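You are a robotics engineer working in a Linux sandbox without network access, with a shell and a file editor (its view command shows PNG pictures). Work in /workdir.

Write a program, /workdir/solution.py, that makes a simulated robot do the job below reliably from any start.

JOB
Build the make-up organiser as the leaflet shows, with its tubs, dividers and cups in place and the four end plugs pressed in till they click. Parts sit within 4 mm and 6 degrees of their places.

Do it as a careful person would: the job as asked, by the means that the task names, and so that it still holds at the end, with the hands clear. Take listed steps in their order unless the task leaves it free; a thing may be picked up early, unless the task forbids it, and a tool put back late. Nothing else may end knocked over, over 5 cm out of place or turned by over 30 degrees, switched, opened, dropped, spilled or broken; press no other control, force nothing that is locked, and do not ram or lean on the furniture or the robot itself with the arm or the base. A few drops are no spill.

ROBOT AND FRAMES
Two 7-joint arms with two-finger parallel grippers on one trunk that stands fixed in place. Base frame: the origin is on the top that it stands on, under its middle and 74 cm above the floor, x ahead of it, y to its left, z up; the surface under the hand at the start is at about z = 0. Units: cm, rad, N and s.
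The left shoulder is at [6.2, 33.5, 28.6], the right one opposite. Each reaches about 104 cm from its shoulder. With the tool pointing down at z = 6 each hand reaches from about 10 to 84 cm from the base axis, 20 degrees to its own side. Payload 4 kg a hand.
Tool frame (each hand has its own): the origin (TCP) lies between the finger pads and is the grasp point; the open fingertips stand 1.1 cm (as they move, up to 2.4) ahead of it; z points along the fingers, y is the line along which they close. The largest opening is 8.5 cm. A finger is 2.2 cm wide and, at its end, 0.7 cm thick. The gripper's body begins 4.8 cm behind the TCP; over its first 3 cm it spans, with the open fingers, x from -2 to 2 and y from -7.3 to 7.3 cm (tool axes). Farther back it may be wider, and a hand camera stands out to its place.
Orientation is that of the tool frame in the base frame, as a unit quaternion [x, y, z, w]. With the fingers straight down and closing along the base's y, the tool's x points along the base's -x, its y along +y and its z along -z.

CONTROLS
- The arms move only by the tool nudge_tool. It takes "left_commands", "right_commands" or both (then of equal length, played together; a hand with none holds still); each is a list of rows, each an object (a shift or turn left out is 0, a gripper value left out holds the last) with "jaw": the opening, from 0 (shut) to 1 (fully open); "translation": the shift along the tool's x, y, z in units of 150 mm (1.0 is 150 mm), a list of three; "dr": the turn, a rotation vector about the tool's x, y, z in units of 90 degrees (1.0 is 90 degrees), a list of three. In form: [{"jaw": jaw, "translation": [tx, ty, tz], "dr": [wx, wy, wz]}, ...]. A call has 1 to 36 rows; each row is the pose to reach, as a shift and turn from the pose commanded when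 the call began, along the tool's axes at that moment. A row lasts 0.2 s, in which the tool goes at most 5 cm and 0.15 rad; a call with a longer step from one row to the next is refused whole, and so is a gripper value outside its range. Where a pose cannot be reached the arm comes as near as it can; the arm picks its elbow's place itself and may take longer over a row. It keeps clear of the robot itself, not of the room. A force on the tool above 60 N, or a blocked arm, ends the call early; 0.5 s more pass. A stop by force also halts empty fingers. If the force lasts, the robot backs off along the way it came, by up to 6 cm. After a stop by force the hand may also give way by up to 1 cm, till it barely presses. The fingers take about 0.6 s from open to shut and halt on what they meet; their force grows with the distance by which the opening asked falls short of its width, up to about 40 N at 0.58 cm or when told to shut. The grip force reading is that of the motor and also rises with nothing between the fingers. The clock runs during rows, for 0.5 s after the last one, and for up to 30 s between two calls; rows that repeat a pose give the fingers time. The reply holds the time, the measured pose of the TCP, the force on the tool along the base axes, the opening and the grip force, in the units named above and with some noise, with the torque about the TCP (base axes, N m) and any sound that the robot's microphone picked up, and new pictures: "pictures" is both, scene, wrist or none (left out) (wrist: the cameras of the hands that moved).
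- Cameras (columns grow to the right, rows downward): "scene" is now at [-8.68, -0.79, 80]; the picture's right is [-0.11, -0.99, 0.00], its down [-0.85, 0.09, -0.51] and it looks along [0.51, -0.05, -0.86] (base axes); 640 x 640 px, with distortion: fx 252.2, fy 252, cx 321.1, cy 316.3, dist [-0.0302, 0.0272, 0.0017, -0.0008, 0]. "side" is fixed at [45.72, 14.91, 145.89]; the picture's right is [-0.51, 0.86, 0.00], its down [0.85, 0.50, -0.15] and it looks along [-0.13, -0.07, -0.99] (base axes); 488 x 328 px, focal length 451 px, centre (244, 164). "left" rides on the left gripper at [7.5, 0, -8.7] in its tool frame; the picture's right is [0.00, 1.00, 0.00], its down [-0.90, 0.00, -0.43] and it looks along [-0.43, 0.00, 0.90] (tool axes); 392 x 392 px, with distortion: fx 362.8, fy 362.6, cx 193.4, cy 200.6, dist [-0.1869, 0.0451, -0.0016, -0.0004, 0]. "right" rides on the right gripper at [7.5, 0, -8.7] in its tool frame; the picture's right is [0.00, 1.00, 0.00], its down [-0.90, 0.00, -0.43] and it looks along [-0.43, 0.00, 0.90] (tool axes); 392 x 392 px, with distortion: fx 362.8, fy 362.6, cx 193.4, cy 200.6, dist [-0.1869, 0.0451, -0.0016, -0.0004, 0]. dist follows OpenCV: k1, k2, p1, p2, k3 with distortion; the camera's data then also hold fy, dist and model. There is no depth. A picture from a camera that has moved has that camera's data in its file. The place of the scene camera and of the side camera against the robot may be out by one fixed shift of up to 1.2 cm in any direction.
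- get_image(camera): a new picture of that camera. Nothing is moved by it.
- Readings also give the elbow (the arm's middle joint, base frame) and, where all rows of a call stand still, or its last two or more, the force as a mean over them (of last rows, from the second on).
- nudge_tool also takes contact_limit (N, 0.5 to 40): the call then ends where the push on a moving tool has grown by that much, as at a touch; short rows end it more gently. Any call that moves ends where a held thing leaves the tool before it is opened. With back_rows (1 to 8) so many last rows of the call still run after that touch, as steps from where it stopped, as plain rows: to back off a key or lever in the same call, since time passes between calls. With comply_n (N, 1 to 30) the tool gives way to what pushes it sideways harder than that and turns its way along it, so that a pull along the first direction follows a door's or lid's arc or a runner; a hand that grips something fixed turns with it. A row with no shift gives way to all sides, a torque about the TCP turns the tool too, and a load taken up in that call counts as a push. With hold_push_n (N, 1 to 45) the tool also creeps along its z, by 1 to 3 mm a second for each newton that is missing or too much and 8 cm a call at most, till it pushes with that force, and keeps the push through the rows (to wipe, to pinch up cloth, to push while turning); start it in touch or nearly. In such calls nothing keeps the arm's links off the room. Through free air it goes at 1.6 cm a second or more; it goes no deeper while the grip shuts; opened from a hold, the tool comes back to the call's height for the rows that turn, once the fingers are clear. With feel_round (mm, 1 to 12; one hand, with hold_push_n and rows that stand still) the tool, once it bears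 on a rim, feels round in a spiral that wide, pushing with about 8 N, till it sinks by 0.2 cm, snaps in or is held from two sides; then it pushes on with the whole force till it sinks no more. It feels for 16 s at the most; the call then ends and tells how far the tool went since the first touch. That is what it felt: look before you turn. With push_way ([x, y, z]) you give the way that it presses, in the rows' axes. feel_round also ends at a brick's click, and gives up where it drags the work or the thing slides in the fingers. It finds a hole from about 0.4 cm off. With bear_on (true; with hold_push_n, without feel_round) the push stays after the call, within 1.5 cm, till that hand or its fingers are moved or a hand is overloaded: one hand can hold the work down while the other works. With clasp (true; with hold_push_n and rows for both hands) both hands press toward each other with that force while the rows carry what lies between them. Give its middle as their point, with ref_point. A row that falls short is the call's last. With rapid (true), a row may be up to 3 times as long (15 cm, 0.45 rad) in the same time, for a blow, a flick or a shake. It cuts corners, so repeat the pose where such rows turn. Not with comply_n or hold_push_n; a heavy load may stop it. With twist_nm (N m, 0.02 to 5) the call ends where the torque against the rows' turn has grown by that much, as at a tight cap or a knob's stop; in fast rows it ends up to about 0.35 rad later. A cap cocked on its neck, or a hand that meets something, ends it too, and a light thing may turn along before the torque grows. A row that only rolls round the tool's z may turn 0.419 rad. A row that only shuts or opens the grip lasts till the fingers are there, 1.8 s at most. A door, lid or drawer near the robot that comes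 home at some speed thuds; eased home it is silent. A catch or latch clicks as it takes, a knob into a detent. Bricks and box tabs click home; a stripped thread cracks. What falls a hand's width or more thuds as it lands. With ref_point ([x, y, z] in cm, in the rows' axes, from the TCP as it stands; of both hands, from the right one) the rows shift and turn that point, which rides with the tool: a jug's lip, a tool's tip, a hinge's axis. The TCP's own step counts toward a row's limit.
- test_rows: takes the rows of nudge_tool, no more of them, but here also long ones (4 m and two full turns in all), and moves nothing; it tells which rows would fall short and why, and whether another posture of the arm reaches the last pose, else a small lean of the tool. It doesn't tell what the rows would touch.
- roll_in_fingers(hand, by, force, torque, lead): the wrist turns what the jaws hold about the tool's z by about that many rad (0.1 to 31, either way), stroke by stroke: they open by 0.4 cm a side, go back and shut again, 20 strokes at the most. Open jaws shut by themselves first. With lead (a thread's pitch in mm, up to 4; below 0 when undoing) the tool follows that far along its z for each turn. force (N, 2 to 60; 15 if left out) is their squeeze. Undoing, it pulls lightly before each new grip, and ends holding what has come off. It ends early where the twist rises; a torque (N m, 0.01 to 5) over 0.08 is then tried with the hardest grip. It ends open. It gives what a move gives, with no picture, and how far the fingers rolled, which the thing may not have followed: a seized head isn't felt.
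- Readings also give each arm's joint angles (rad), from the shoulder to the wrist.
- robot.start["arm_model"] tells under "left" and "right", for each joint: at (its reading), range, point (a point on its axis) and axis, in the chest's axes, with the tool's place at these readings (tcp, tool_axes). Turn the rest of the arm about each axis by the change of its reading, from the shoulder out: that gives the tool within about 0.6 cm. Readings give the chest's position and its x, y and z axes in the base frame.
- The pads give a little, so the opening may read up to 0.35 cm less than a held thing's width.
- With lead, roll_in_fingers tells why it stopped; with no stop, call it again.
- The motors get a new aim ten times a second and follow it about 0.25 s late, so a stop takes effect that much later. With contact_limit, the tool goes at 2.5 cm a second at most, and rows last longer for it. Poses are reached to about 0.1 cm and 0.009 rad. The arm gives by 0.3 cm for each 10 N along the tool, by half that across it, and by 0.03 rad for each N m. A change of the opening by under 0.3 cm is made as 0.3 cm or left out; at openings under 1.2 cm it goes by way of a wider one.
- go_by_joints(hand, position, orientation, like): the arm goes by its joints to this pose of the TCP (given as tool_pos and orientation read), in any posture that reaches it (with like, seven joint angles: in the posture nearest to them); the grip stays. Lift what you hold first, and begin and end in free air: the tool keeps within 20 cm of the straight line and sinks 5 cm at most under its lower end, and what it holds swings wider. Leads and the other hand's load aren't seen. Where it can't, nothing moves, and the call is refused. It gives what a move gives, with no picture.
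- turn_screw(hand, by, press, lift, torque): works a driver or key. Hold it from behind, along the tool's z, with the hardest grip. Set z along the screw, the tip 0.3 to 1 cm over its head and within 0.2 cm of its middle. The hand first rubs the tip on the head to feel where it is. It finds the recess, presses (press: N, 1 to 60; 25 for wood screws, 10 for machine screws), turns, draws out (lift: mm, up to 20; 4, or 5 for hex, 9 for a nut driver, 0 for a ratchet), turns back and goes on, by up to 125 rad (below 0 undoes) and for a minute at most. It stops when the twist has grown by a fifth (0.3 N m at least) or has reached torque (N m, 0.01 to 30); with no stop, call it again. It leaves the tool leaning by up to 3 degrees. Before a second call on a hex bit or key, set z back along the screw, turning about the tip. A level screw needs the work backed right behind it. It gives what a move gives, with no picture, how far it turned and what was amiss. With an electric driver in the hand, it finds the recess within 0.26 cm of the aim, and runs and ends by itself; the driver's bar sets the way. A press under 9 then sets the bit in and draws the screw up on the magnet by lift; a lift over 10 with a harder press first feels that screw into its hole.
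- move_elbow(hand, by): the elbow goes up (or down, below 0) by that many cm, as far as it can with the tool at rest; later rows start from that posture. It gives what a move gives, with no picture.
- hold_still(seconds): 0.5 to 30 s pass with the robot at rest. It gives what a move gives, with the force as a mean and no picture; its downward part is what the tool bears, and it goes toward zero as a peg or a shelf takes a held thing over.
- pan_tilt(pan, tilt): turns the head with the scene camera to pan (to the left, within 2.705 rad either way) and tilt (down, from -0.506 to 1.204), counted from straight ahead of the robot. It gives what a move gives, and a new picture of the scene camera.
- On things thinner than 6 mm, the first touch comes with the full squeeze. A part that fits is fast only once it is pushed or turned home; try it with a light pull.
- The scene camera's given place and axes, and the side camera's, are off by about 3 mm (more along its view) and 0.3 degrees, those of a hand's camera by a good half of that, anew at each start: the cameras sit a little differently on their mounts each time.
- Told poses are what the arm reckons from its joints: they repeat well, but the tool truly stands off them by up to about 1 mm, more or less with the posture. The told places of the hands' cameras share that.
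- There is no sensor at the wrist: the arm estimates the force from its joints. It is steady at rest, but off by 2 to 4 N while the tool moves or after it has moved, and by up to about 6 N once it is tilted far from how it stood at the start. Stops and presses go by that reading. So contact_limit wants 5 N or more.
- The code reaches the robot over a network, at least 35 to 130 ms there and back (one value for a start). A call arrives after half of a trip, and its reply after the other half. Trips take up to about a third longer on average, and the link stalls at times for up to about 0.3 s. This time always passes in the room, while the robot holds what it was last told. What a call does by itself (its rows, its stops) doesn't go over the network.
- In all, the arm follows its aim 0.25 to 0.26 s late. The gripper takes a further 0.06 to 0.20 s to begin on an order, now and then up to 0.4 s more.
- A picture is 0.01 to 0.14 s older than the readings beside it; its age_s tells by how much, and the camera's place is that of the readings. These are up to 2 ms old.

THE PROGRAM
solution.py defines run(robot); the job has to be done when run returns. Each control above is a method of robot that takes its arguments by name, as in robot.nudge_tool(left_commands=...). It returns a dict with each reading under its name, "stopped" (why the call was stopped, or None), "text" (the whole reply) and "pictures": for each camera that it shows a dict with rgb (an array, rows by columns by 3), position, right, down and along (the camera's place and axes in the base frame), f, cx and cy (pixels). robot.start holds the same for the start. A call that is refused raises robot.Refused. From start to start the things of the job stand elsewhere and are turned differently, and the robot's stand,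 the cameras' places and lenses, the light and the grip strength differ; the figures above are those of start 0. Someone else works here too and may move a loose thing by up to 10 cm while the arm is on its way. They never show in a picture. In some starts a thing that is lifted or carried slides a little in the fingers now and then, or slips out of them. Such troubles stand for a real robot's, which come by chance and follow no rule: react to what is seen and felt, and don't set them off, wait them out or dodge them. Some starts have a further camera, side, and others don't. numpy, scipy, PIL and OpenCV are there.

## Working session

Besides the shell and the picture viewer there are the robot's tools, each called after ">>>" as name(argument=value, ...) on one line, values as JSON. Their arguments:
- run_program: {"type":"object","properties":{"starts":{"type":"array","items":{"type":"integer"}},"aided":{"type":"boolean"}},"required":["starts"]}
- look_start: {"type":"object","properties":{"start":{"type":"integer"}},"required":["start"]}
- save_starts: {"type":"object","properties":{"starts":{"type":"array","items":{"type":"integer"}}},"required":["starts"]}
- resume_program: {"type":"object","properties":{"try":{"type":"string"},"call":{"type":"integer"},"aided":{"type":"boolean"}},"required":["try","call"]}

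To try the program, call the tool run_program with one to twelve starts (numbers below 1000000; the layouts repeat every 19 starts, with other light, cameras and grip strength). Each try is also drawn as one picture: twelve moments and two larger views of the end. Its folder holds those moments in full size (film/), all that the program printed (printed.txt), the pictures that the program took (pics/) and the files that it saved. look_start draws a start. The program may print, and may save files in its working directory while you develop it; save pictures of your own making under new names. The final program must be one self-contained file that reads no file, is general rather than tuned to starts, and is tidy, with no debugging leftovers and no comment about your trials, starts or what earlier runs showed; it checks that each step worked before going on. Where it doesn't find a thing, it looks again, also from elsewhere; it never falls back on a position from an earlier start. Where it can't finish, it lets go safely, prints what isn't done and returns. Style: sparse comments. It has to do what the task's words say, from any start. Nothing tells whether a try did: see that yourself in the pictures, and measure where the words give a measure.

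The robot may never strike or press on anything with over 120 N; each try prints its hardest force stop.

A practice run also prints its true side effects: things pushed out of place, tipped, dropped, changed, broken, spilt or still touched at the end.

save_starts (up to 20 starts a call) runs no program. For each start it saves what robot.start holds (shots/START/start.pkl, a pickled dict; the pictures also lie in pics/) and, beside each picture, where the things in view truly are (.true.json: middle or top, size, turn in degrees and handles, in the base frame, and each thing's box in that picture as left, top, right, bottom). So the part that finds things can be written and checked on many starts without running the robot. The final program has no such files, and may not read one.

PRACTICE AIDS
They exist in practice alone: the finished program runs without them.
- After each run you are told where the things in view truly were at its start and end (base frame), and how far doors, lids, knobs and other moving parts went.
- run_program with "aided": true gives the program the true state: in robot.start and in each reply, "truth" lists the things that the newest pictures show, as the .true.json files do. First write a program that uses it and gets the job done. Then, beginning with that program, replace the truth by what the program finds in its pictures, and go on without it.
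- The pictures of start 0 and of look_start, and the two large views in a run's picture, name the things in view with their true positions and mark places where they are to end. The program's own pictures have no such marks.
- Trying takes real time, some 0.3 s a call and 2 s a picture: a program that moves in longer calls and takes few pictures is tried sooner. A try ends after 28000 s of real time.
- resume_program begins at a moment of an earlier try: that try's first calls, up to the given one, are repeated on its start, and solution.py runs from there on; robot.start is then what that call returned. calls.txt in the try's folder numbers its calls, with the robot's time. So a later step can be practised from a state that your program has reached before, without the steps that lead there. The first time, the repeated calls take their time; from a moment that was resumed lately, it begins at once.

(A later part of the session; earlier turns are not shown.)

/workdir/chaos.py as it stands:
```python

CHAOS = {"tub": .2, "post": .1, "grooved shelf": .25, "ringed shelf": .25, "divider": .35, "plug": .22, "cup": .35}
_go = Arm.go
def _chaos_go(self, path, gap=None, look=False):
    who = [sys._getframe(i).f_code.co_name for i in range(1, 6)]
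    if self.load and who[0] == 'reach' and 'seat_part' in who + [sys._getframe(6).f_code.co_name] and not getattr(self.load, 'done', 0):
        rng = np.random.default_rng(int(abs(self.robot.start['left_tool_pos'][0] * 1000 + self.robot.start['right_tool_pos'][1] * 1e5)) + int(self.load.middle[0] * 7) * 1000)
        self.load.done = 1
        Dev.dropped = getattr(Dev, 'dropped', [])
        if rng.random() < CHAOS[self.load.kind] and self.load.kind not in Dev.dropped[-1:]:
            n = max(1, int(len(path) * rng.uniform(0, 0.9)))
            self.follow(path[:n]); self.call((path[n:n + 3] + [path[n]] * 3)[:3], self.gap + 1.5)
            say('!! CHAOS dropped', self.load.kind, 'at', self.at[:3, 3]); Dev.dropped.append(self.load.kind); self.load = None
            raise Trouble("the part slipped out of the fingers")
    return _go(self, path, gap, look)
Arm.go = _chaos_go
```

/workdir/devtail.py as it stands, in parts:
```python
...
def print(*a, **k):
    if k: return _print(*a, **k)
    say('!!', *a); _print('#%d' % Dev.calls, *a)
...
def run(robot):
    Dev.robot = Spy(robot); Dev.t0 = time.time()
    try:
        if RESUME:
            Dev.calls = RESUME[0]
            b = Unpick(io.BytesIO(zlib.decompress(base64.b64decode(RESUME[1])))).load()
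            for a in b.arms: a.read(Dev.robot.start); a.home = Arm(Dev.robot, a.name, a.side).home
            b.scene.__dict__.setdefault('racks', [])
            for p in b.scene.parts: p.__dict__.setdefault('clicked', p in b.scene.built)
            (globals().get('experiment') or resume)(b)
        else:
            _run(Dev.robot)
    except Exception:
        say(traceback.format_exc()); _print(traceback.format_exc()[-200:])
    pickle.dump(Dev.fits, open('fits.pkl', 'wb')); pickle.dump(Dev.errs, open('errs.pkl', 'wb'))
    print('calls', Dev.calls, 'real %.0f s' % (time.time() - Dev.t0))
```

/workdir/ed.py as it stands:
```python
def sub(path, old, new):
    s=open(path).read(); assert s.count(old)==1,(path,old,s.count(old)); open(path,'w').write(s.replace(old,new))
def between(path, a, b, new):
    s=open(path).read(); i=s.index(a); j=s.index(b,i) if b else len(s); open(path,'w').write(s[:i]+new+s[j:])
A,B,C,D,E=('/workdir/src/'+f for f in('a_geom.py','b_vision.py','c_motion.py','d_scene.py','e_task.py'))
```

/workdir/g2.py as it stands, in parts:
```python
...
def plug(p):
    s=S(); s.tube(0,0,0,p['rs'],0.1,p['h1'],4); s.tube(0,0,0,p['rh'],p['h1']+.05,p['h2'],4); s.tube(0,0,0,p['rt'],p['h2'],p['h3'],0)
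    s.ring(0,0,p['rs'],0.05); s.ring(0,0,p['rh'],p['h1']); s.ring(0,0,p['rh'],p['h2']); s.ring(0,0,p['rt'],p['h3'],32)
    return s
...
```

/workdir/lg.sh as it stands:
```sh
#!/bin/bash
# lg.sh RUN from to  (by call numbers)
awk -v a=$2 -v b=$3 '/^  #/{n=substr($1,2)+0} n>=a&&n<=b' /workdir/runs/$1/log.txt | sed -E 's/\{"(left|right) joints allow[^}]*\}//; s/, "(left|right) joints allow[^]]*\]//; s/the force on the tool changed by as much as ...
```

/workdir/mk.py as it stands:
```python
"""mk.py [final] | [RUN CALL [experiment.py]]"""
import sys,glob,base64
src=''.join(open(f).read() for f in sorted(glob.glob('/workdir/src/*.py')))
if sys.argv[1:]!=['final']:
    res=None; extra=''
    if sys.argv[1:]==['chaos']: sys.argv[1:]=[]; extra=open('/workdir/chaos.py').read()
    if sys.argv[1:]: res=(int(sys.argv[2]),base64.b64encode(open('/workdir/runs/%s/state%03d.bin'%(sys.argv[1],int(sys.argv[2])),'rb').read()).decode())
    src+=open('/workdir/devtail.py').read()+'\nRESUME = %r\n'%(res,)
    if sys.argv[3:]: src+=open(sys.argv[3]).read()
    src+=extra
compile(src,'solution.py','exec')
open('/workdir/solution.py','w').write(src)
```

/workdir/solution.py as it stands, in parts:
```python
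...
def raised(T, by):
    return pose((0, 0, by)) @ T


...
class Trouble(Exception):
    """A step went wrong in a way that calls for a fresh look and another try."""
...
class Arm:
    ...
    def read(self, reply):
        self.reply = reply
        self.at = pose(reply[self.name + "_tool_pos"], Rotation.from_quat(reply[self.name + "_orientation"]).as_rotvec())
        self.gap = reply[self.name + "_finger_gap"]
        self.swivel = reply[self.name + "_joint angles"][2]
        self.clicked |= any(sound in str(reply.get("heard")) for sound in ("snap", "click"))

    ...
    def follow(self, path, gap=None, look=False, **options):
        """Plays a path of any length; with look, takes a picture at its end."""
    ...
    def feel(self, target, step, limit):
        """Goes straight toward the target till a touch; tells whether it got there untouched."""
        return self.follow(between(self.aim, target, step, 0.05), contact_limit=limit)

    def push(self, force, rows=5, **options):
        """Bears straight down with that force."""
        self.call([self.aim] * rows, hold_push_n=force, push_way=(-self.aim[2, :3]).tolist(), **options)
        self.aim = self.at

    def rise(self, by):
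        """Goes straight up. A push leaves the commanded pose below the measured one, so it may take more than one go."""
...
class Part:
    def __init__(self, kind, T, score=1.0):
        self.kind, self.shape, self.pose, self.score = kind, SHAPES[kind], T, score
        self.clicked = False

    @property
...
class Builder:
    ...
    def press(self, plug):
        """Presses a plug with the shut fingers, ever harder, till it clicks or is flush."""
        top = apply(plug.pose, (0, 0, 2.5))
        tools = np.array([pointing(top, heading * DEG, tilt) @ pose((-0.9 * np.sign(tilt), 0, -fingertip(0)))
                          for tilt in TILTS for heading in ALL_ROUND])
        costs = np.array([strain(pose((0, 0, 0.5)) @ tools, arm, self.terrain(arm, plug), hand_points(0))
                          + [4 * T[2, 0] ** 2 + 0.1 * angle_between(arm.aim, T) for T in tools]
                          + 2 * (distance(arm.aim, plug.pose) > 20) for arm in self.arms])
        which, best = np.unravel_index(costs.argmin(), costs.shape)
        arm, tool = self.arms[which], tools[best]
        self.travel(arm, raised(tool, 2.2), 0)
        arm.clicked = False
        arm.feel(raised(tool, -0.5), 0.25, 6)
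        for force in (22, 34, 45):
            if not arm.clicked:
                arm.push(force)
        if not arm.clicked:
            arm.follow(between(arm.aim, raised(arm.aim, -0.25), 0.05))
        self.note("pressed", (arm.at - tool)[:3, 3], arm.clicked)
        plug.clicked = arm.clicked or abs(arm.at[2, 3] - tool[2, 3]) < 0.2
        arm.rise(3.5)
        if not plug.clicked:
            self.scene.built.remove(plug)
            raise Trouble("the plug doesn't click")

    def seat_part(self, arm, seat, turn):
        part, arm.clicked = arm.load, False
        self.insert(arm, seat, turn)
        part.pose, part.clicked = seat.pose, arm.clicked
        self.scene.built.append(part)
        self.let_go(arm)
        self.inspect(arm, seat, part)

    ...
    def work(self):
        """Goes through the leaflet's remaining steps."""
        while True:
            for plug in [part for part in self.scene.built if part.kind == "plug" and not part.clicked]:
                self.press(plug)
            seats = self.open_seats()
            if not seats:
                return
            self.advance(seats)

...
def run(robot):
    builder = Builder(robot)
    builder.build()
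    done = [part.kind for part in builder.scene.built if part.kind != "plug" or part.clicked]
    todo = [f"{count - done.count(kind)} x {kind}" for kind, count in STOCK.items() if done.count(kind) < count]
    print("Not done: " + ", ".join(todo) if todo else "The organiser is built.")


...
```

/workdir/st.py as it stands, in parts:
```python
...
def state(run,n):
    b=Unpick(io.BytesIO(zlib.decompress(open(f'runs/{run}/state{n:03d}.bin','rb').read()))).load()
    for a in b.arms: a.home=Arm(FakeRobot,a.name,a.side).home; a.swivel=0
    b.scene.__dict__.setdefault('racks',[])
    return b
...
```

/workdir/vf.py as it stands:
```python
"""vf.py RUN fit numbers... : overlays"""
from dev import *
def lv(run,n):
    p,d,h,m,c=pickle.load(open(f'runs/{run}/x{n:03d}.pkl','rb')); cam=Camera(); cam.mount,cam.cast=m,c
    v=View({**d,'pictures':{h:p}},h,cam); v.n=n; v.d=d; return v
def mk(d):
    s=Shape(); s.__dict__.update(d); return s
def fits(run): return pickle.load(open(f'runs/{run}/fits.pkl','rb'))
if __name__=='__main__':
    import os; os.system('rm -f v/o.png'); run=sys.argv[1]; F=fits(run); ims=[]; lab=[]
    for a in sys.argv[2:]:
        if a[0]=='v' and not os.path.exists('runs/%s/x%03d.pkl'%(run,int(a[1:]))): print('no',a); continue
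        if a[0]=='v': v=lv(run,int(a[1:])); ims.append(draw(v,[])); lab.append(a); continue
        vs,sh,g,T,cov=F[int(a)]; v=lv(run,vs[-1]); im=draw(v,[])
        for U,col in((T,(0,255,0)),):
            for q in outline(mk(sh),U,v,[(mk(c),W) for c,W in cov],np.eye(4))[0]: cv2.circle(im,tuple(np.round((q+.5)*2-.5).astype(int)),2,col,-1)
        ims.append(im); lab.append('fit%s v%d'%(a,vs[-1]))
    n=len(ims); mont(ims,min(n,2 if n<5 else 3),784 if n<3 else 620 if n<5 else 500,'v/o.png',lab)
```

```bash
cd /workdir && ./lg.sh 034_start51 322 540 130 | grep -vE '^ #|fit[0-9]|locate|grip \[' | head -60; echo ------; ./lg.sh 034_start46 62 125 130 | grep -vE '^ #|fit[0-9]|locate|grip \[' | head -16; echo -----; ./lg.sh 034_start45 372 423 130 | grep -vE '^ #|fit[0-9]|locate|grip \[' | head; echo; for s in 43 44 45 46 47 48 49 51 52 54 57 58; do ./lg.sh 034_start$s 0 9999 150 | awk '/^== /{on=($2=="tub")} on' | grep -E 'pushed|seated \[' | sed -E 's/ +/ /g' | tr '\n' ' '; echo; done; ls runs/034_start43/film | head -20
```

```text
 seated [.01 . -.02] .85
== plug after call 322
 job right plu77[23.8 -13.4 1.8] tilt 15 in part 15 open 3.8 pick
!! Trouble: the part slipped out of the fingers.
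== recover after call 330
 found v335-349 on None: DOUBT MISSING ['plug']
 found v353-361 on ringed shelf: DOUBT plu36[42.5 16.5 19.6]/168 plu36[42.5 16.5 19.6]/169 plu35[42.6 16.3 19.8]/68 plu34[42.6 16.
 found v362-367 on ringed shelf: plu49[42.5 16.2 19.8]/68 DOUBT MISSING []
== plug after call 367
 job right plu81[36.6 -8.9 1.3] tilt 25 in part 25 open 3.8 pick
 pushed [.07 .1 .49]
 seated [.01 .05 .64] .83
 pressed [.22 .21 -.11] True
== plug after call 390
 job left plu83[22.7 25.9 1.3] tilt 25 in part 25 open 3.8 pick
 pushed [.11 -.04 .36]
 seated [.09 -. .48] .76
 pressed [.09 -.19 -.13] True
== plug after call 411
 job left plu86[33. 19.7 1.3] tilt 35 in part 35 open 3.8 pick
 pushed [.04 . .39]
 seated [. -.05 .46] .79
 pressed [.13 -.14 -.12] True
== plug after call 428
 job right plu49[42.5 16.2 19.8]/68 tilt 0 in part -68 open 4.2 pull_out
!! Trouble: the plug isn't where it was.
== recover after call 431
 found v435-450 on None: DOUBT MISSING ['plug']
 found v453-460 on ringed shelf: DOUBT plu42[45.7 15.9 19.8]/68 plu40[45.7 15.9 19.8]/69 plu40[45.8 16.2 19.5]/14 plu33[46. 16.2 1
 found v461-467 on ringed shelf: plu46[45.7 15.9 19.8]/68 DOUBT MISSING []
== plug after call 467
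 job left plu46[45.7 15.9 19.8]/68 tilt 35 in part 102 open 4.2 pull_out
 found v480-484 on None: plu70[18.5 -5.7 1.2]/68 DOUBT MISSING []
== plug after call 484
 job right plu70[18.5 -5.7 1.2]/68 tilt 15 in part -60 open 3.8 pick
 pushed [-.01 .01 .55]
 seated [-.01 .04 .68] .2
 seated [.02 .05 .66] .74
 pressed [.23 -.13 -.11] True
== cup after call 523
 job right cup73[44.4 -15.1 3.5] tilt 0 in part 0 open 6.3 pick
 pushed [. -. .01]
 seated [-.07 .03 .07] .85
== cup after call 540
 job left cup79[48.3 25.4 3.5] tilt 15 in part 15 open 6.3 pick
------
 job right tub76[20.9 -48. 2.4] tilt 25 in part 25 open 1.6 pick
!! Trouble: the part slipped out of the fingers.
== recover after call 69
 found v72-87 on None: DOUBT tub80[21. -2.3 3.4]/180 tub78[21.1 -2.3 3.3]/173 tub77[21. -2.4 3. ] tub51[21.6 -2.1 4.8]/33 MISSING 
 found v89-94 on None: tub67[21. -2.3 3.3] DOUBT MISSING []
== tub after call 94
 job right tub67[21. -2.3 3.3] tilt 25 in part 25 open 1.6 pick
 pushed [.18 .02 .16]
 seated [-.03 -.01 .06] .85
== tub after call 108
 job left tub81[20.9 38.7 2.5] tilt 25 in part 25 open 1.6 pick
 pushed [-.07 -.12 .08]
 seated [-.02 .07 .06] .9
== post after call 123
 job left pos72[23.8 27.3 4.8] tilt 25 in part 25 open 2.9 pick
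-----
!! Trouble: the part slipped out of the fingers.
== recover after call 378
 found v381-396 on None: cup69[44.3 -10.5 3.5] DOUBT MISSING []
== cup after call 396
 job right cup69[44.3 -10.5 3.5] tilt 0 in part 0 open 6.3 pick
 pushed [. .06 .01]
 seated [.05 .04 .04] .88
== cup after call 409
 job left cup73[48.4 30.3 3.5] tilt 0 in part 0 open 6.3 pick
 pushed [.08 -.09 .02]

 pushed [.22 .2 -. ]  seated [.19 .03 .03] .82  pushed [-.15 .12 .11]  seated [.05 .14 .02] .88 
 pushed [-.04 -.11 -.02]  seated [-.03 -.02 .02] .83  pushed [.02 -.08 .02]  seated [-.02 -.08 .01] .84 
 pushed [.16 .13 .01]  seated [.09 . .04] .78  pushed [-. -.15 .03]  seated [-.15 -.02 .03] .91 
 pushed [.18 .02 .16]  seated [-.03 -.01 .06] .85  pushed [-.07 -.12 .08]  seated [-.02 .07 .06] .9 
 pushed [.16 -.17 -.03]  seated [-.2 .01 .02] .79  pushed [-.01 .24 .07]  seated [-.08 -.09 .06] .9 
 pushed [.13 .07 -.02]  seated [-.01 .01 .03] .8  pushed [.15 -.04 .03]  seated [.17 -.05 .1 ] .77 
 pushed [.22 .04 -.01]  seated [-.18 .04 . ] .83  pushed [-.1 -.11 .07]  seated [-. -.01 .03] .89 
 pushed [-.07 -.11 -.01]  seated [-.03 -.05 . ] .84  pushed [-.1 .03 .05]  seated [.02 -.06 .07] .84 
 pushed [.15 .05 .27]  pushed [.14 .03 .25]  seated [.01 .01 .03] .81  pushed [-.13 .13 -.03]  seated [.13 .01 -. ] .7 
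 pushed [.09 .21 .04]  seated [.19 .1 .06] .7  pushed [-.11 -.07 -.04]  seated [-.14 -.09 .02] .78 
 pushed [.17 -.12 -.01]  seated [.05 -.14 .07] .7  pushed [.01 -.15 -.02]  seated [.08 .1 .08] .85 
 pushed [-.14 .18 .13]  seated [.18 -.02 .14] .74  pushed [-.12 -.24 .01]  seated [-.18 -.01 .01] .77 
00_0s.png
01_33s.png
02_67s.png
03_124s.png
04_204s.png
05_257s.png
06_356s.png
07_447s.png
08_615s.png
09_764s.png
10_995s.png
11_1097s.png
```

```bash
cd /workdir && cat > ends.py <<'E'
"""ends.py RUNPREFIX... : the large end view of each try, cropped round the organiser"""
import sys,glob,cv2,numpy as np
ims=[]
for pre in sys.argv[1:]:
    for d in sorted(glob.glob('runs/%s_start*'%pre),key=lambda d:int(d.split('start')[1])):
        fs=sorted(glob.glob(d+'/film/*'))
        f=[f for f in fs if 'end' not in f.split('/')[-1]][-1]
        im=cv2.imread(f); h,w=im.shape[:2]
        im=cv2.resize(im[int(.13*h):int(.63*h),int(.2*w):int(.7*w)],(380,380),interpolation=cv2.INTER_CUBIC)
        cv2.putText(im,d.split('start')[1],(5,20),0,.7,(0,255,255),2); ims.append(im)
while len(ims)%4: ims.append(0*ims[0])
cv2.imwrite('v/e.png',np.vstack([np.hstack(ims[i:i+4]) for i in range(0,len(ims),4)]))
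E
python ends.py 034
```

```text
(no output)
```

View /workdir/v/e.png

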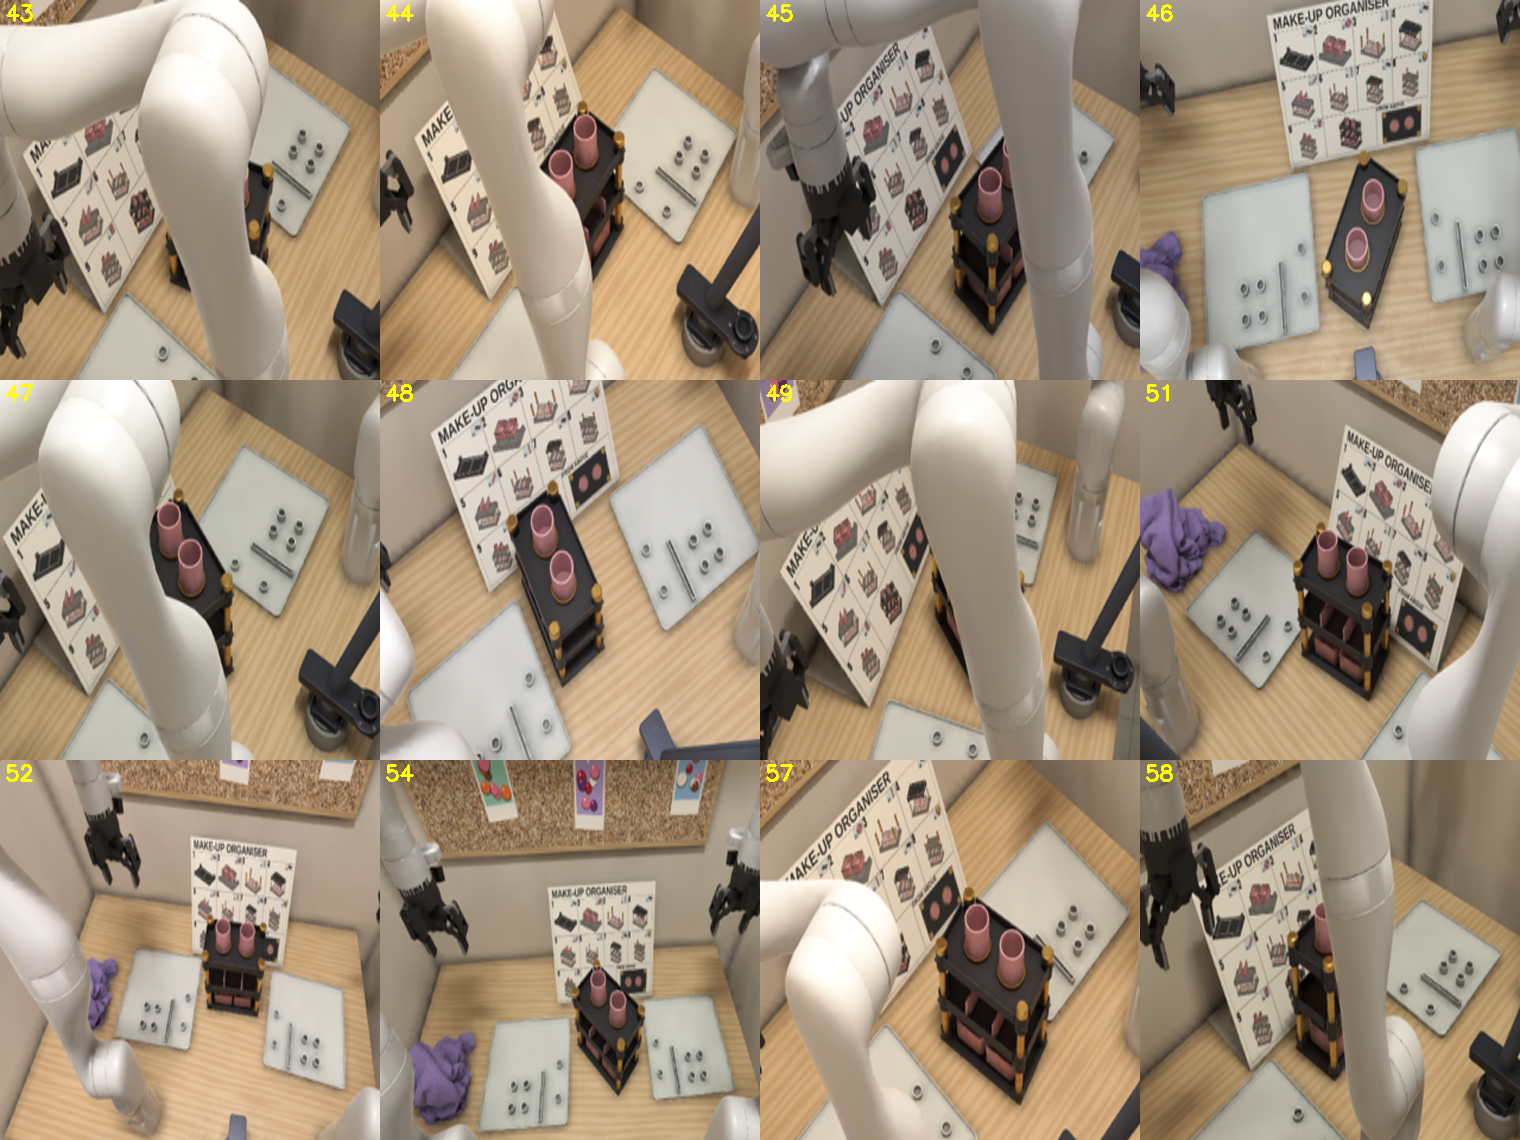

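```bash
cd /workdir && python - <<'E'
from ed import *
sub(D,'''        self.clicked = False
''','''        self.clicked = self.pressed = False
''')
between(E,'        arm.clicked = False\n        arm.feel(raised(tool, -0.5)','    def seat_part','''        arm.clicked = plug.clicked
        arm.feel(raised(tool, -0.5), 0.25, 6)
        for force in (22, 34, 45):
            arm.push(force)
            if arm.clicked:
                break
        else:
            arm.follow(between(arm.aim, raised(arm.aim, -0.25), 0.05))
        self.note("pressed", (arm.at - tool)[:3, 3], arm.clicked)
        plug.pressed = arm.clicked or abs(arm.at[2, 3] - tool[2, 3]) < 0.2
        arm.rise(3.5)
        if not plug.pressed:
            self.scene.built.remove(plug)
            raise Trouble("the plug doesn't click")

''')
sub(E,'part.kind == "plug" and not part.clicked]','part.kind == "plug" and not part.pressed]')
sub(E,'part.kind != "plug" or part.clicked]','part.kind != "plug" or part.pressed]')
sub('/workdir/devtail.py',"p.__dict__.setdefault('clicked', p in b.scene.built)","p.__dict__.setdefault('pressed', p.__dict__.setdefault('clicked', p in b.scene.built))")
E
python mk.py final; awk 'length>120{print FILENAME":"FNR": "length}' src/*.py | wc -l; awk 'length>120{print FILENAME":"FNR":"$0}' src/*.py; python - <<'E'
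import re,collections
s=open('/workdir/solution.py').read()
names=set(re.findall(r'def (\w+)',s))|set(re.findall(r'\b([A-Z][A-Z_]{2,})\b',s))|set(re.findall(r'self\.(\w+)',s))
c=collections.Counter(re.findall(r'\w+',s))
print([n for n in names if c[n]<2]); print([l.strip() for l in s.split('\n') if 'note(' in l])
E
python -m pyflakes solution.py 2>&1 | head
```

```text
35
src/b_vision.py:245:            pixels, step, paint = pixels[side != 0], (reach * side[:, None] * normals)[side != 0], view.paint(shape.paint)
src/b_vision.py:425:            vote += np.clip(np.median(light[0] - light[1]) + np.ptp(np.percentile(light[1:], (20, 80))) - 0.35, -0.25, 0.25)
src/b_vision.py:475:        return [band for s in SIGNS for band in (((s * (x + a), s * (x + b)), (-y, y)), ((-x, x), (s * (y + a), s * (y + b))))]
src/c_motion.py:135:        self.at = pose(reply[self.name + "_tool_pos"], Rotation.from_quat(reply[self.name + "_orientation"]).as_rotvec())
src/c_motion.py:204:        """Goes straight up. A push leaves the commanded pose below the measured one, so it may take more than one go."""
src/d_scene.py:25:        return (abs(apply(inverse(self.pose), point) - self.shape.middle) < np.ptp(self.shape.corners, axis=0) / 2 + 0.5).all()
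src/d_scene.py:90:        box = (near.middle - reach, near.middle + reach) if near else np.array([(5, self.right, 0), (self.far, self.left, 26)])
src/d_scene.py:100:            floors = platform.pose[2, 3] + FLOORS[platform.kind] + np.array([ON_POSTS] if kind in FLOORS else [0, ON_RIM])
src/d_scene.py:173:        found = sightings(top.kind, RESTS[top.kind][0], views, self.plan, top.pose[2, 3], self.behind_leaflet() < 0, (), 3)
src/d_scene.py:194:        merit = (room > radius) * (merit + 30 - 0.3 * np.hypot(plan.x - 34, 0.6 * plan.y)) * (plan.x > 15) * (abs(plan.y) < 55)
src/e_task.py:29:         "tub": (0.25, 2.2, [((0, s * 4.37, 4), ALONG_X) for s in SIGNS] + [((s * 3.47, 0, 4), ALONG_Y) for s in SIGNS]),
src/e_task.py:35:# width, how far inside the pads' corner the site lies, greatest skew, sites with the lines along which the fingers close
src/e_task.py:37:           "plug": (2.9, 0.55, 0, [((0, 0, z), Y_AXIS) for z in (0.6, 1.5, 1.9)] + [((0, 0, 1.5), axis) for axis in ANY_AXIS]),
src/e_task.py:44:TILTS, STEEP_TILTS = (np.array(tilts) * DEG for tilts in ((0, 15, -15, 25, -25, 35, -35), (45, -45, 60, -60, 75, -75, 90, -90)))
src/e_task.py:82:            frame = pose(at, (0, 0, np.arctan2(-x, y) + skew)) @ pose(turn=X_AXIS * np.arcsin(slope) * (part.kind not in ROUND))
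src/e_task.py:108:    """Poses by which a tub dips the corner next to the hold into its frame, is drawn into that corner and is set down."""
src/e_task.py:134:    cost = np.where((abs(tools[:, 2, 1]) < roll) & (tools[:, 2, 2] < 0.05), 1.5 * np.arccos(-0.9999 * tools[:, 2, 2]) ** 2, np.inf)
src/e_task.py:142:        cost[fine] += np.where((lift[0] > 0) | (lift[-1] > TALL / 2), np.inf, np.array([3, 1, 0.3]) @ ramp(lift[1:], 0, 2))
src/e_task.py:161:        return part.score > LIKELY and np.hypot(*shift[:2]) < 0.35 and -0.3 < shift[2] < proud and upright > np.cos(5 * DEG)
src/e_task.py:257:            blocked = any(other.shape.hides(apply(inverse(other.pose), [part.middle]), apply(inverse(other.pose), eye), 0)[0]
src/e_task.py:259:            return min([np.linalg.norm(eye - view.eye) for view in views] + [12]) - 0.2 * distance(T, part.pose) - 20 * blocked
src/e_task.py:273:                if scene.is_new(part) and len(visited) < most and all(np.linalg.norm(part.middle - at) > 2 for at in visited):
src/e_task.py:331:        """Measures how the part sits in the fingers, in which it may have slid down; tells whether it is held as planned."""
src/e_task.py:363:        """The seat, by preference a useful and an upright one, and the turn with which the held part is best put down."""
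src/e_task.py:377:            later = 0.15 * min([distance(part.pose, other.pose) for other in self.scene.loose if other.kind == "divider"] + [12])
src/e_task.py:380:                costs = np.max([strain(shift @ part.pose @ group, arm, terrain, points, roll) for shift in way_in(part)], 0)
src/e_task.py:399:        """The easiest rough hold on one of the parts: arm, part, grasp, opening and the grasp once the part has turned."""
src/e_task.py:406:                costs += 0.2 * np.linalg.norm(tools[:, :2, 3] - part.middle[:2], axis=1) + self.in_a_row * self.dice.random(len(tools))
src/e_task.py:428:                 + 4 * ramp(-arm.side * part.middle[1], 0, 25) + self.in_a_row * self.dice.random() for arm, part, grasp in picks]
src/e_task.py:446:        return [Seat(kind, spot @ spin(heading * DEG) @ T) for spot in self.scene.free_spots(radius + 0.5) for heading in headings]
src/e_task.py:453:            seats = [seat for seat in seats if not any(part.kind == kind and seat.holds(part) for part in self.scene.built)]
src/e_task.py:461:        """Comes by way of the shifts and shuts the fingers on a part, which has to leave a gap between least and most."""
src/e_task.py:489:        self.grab(arm, part, grasp, width + PLAY, max(width / 2, width - 0.3), width + 0.2, way_in(part, width == DIVIDER_HEIGHT))
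src/e_task.py:510:        arm.follow(between(arm.aim, entry, 0.25) + between(entry, raised(target, -0.5), 0.2), contact_limit=10 if depth else 5)
src/e_task.py:623:        """Takes up a hemmed-in or tipped part by a rough hold; returns the arm, a roomy spot and the part's turn there."""
['MORPH_OPEN', 'run', 'BORDER_REPLICATE', 'MORPH_GRADIENT', 'INTER_CUBIC']
['self.note("locate", (seen.pose - part.pose)[:3, 3], seen.pose[:3, 3], round(seen.score, 2))', 'self.note("grip", np.array([found[0] for found in fits]), (T - view.tool @ arm.grip)[:3, 3])', 'self.note("pushed", (arm.at - target)[:3, 3])', 'self.note("seated", apply(inverse(seat.pose), seen.middle) - part.shape.middle, round(seen.score, 2))', 'self.note("pressed", (arm.at - tool)[:3, 3], arm.clicked)']
python3.13: No module named pyflakes
```

```bash
cd /workdir && cat > q5.py <<'E'
from st import *
import glob
ims=[]
for run in ('034_start46','034_start52','034_start54','034_start57','034_start51','034_start48'):
    sts=sorted(int(f[-7:-4]) for f in glob.glob(f'runs/{run}/state*.bin')); b=state(run,sts[1]); L=b.scene.leaflet
    f=sorted(glob.glob(f'runs/{run}/film/*'))
    im=cv2.imread(f[-1]); print(run,im.shape)
    ims.append(im)
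box={0:(.42,.1,.68,.38),1:(.33,.2,.55,.42),2:(.38,.26,.6,.46),3:(.2,.1,.55,.45),4:(.45,.16,.72,.5),5:(.2,.08,.55,.44)}
out=[]
for i,im in enumerate(ims):
    h,w=im.shape[:2]; a,b_,c,d=box[i]; out.append(cv2.resize(im[int(b_*h):int(d*h),int(a*w):int(c*w)],(500,500),interpolation=cv2.INTER_CUBIC))
cv2.imwrite('v/o.png',np.vstack([np.hstack(out[:3]),np.hstack(out[3:])]))
E
python q5.py; ls | head -80; ls v | head -40
```

```text
034_start46 (400, 640, 3)
034_start52 (400, 640, 3)
034_start54 (400, 640, 3)
034_start57 (400, 640, 3)
034_start51 (400, 640, 3)
034_start48 (400, 640, 3)
a_.py
chaos.py
dev.py
devtail.py
ds.py
ed.py
ends.py
ev.sh
ex1.py
ex2.py
ex3.py
ex4.py
ex5.py
ex6.py
ex7.py
exlib.py
g1.pkl
g1.py
g2.py
g3.py
g4.py
lg.sh
lib.py
mc.py
mk.py
mont.py
near.py
ortho.py
pics
q1.py
q2.py
q3.py
q4.py
q5.py
rs.py
runs
shots
sl.py
solution.py
src
src_v1
src_v2
src_v3
src_v4
src_v5
src_v6
st.py
start0
t1.py
t10.py
t2.py
t3.py
t5.py
t6.py
t7.py
t8.py
t9.py
v
vf.py
a.png
a.txt
b.png
b.txt
c.png
e.png
f1.png
f16.png
f17.png
f18.png
f19.png
o.png
o1.png
o1.txt
o2.txt
scene0.pkl
scene1.pkl
scene10.pkl
scene11.pkl
scene12.pkl
scene13.pkl
scene14.pkl
scene15.pkl
scene16.pkl
scene17.pkl
scene18.pkl
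scene2.pkl
scene3.pkl
scene4.pkl
scene5.pkl
scene6.pkl
scene7.pkl
scene8.pkl
scene9.pkl
t1a.txt
t1b.txt
```

View /workdir/v/o.png

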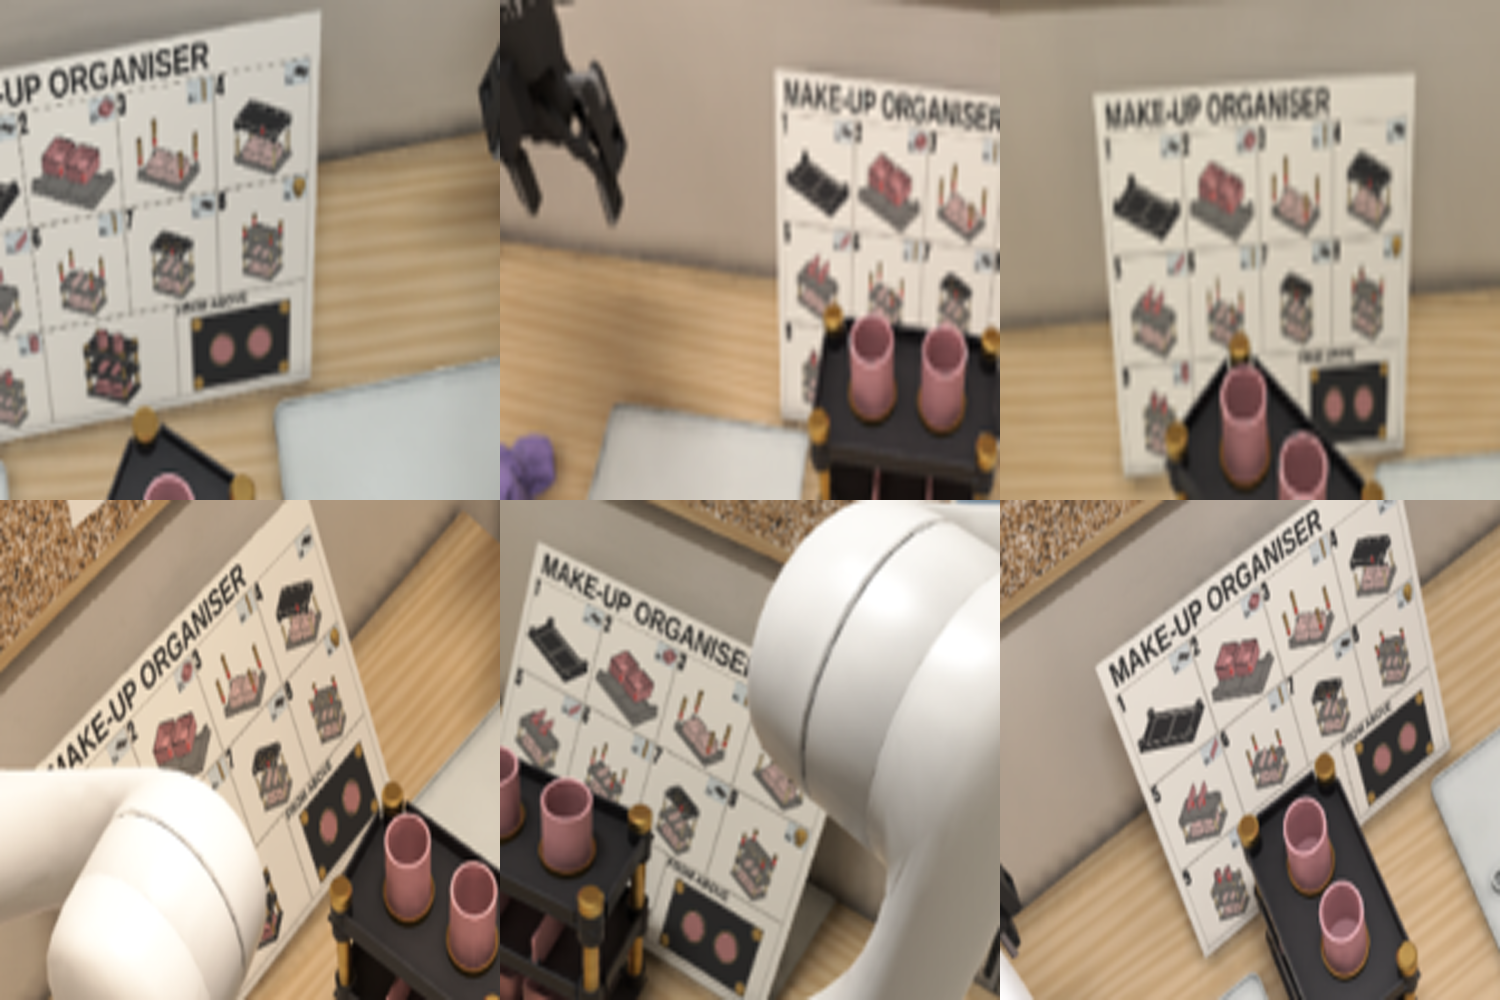

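```bash
cd /workdir && ls && wc -l src/*.py && grep -n "self.note" src/*.py && awk 'length>120 {print FILENAME": "FNR": "length}' src/*.py && cat mk.py
```

```text
a_.py
chaos.py
dev.py
devtail.py
ds.py
ed.py
ends.py
ev.sh
ex1.py
ex2.py
ex3.py
ex4.py
ex5.py
ex6.py
ex7.py
exlib.py
g1.pkl
g1.py
g2.py
g3.py
g4.py
lg.sh
lib.py
mc.py
mk.py
mont.py
near.py
ortho.py
pics
q1.py
q2.py
q3.py
q4.py
q5.py
rs.py
runs
shots
sl.py
solution.py
src
src_v1
src_v2
src_v3
src_v4
src_v5
src_v6
st.py
start0
t1.py
t10.py
t2.py
t3.py
t5.py
t6.py
t7.py
t8.py
t9.py
v
vf.py
  282 src/a_geom.py
  477 src/b_vision.py
  220 src/c_motion.py
  221 src/d_scene.py
  734 src/e_task.py
 1934 total
src/e_task.py:317:        self.note("locate", (seen.pose - part.pose)[:3, 3], seen.pose[:3, 3], round(seen.score, 2))
src/e_task.py:339:        self.note("grip", np.array([found[0] for found in fits]), (T - view.tool @ arm.grip)[:3, 3])
src/e_task.py:527:                self.note("pushed", (arm.at - target)[:3, 3])
src/e_task.py:555:            self.note("seated", apply(inverse(seat.pose), seen.middle) - part.shape.middle, round(seen.score, 2))
src/e_task.py:580:        self.note("pressed", (arm.at - tool)[:3, 3], arm.clicked)
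src/b_vision.py: 245: 122
src/b_vision.py: 425: 124
src/b_vision.py: 475: 127
src/c_motion.py: 135: 121
src/c_motion.py: 204: 121
src/d_scene.py: 25: 127
src/d_scene.py: 90: 127
src/d_scene.py: 100: 122
src/d_scene.py: 173: 123
src/d_scene.py: 194: 127
src/e_task.py: 29: 121
src/e_task.py: 35: 121
src/e_task.py: 37: 127
src/e_task.py: 44: 128
src/e_task.py: 82: 128
src/e_task.py: 108: 122
src/e_task.py: 134: 131
src/e_task.py: 142: 123
src/e_task.py: 161: 124
src/e_task.py: 257: 125
src/e_task.py: 259: 127
src/e_task.py: 273: 126
src/e_task.py: 331: 125
src/e_task.py: 363: 122
src/e_task.py: 377: 129
src/e_task.py: 380: 124
src/e_task.py: 399: 123
src/e_task.py: 406: 135
src/e_task.py: 428: 130
src/e_task.py: 446: 131
src/e_task.py: 453: 124
src/e_task.py: 461: 122
src/e_task.py: 489: 130
src/e_task.py: 510: 127
src/e_task.py: 623: 123
"""mk.py [final] | [RUN CALL [experiment.py]]"""
import sys,glob,base64
src=''.join(open(f).read() for f in sorted(glob.glob('/workdir/src/*.py')))
if sys.argv[1:]!=['final']:
    res=None; extra=''
    if sys.argv[1:]==['chaos']: sys.argv[1:]=[]; extra=open('/workdir/chaos.py').read()
    if sys.argv[1:]: res=(int(sys.argv[2]),base64.b64encode(open('/workdir/runs/%s/state%03d.bin'%(sys.argv[1],int(sys.argv[2])),'rb').read()).decode())
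    src+=open('/workdir/devtail.py').read()+'\nRESUME = %r\n'%(res,)
    if sys.argv[3:]: src+=open(sys.argv[3]).read()
    src+=extra
compile(src,'solution.py','exec')
open('/workdir/solution.py','w').write(src)
```

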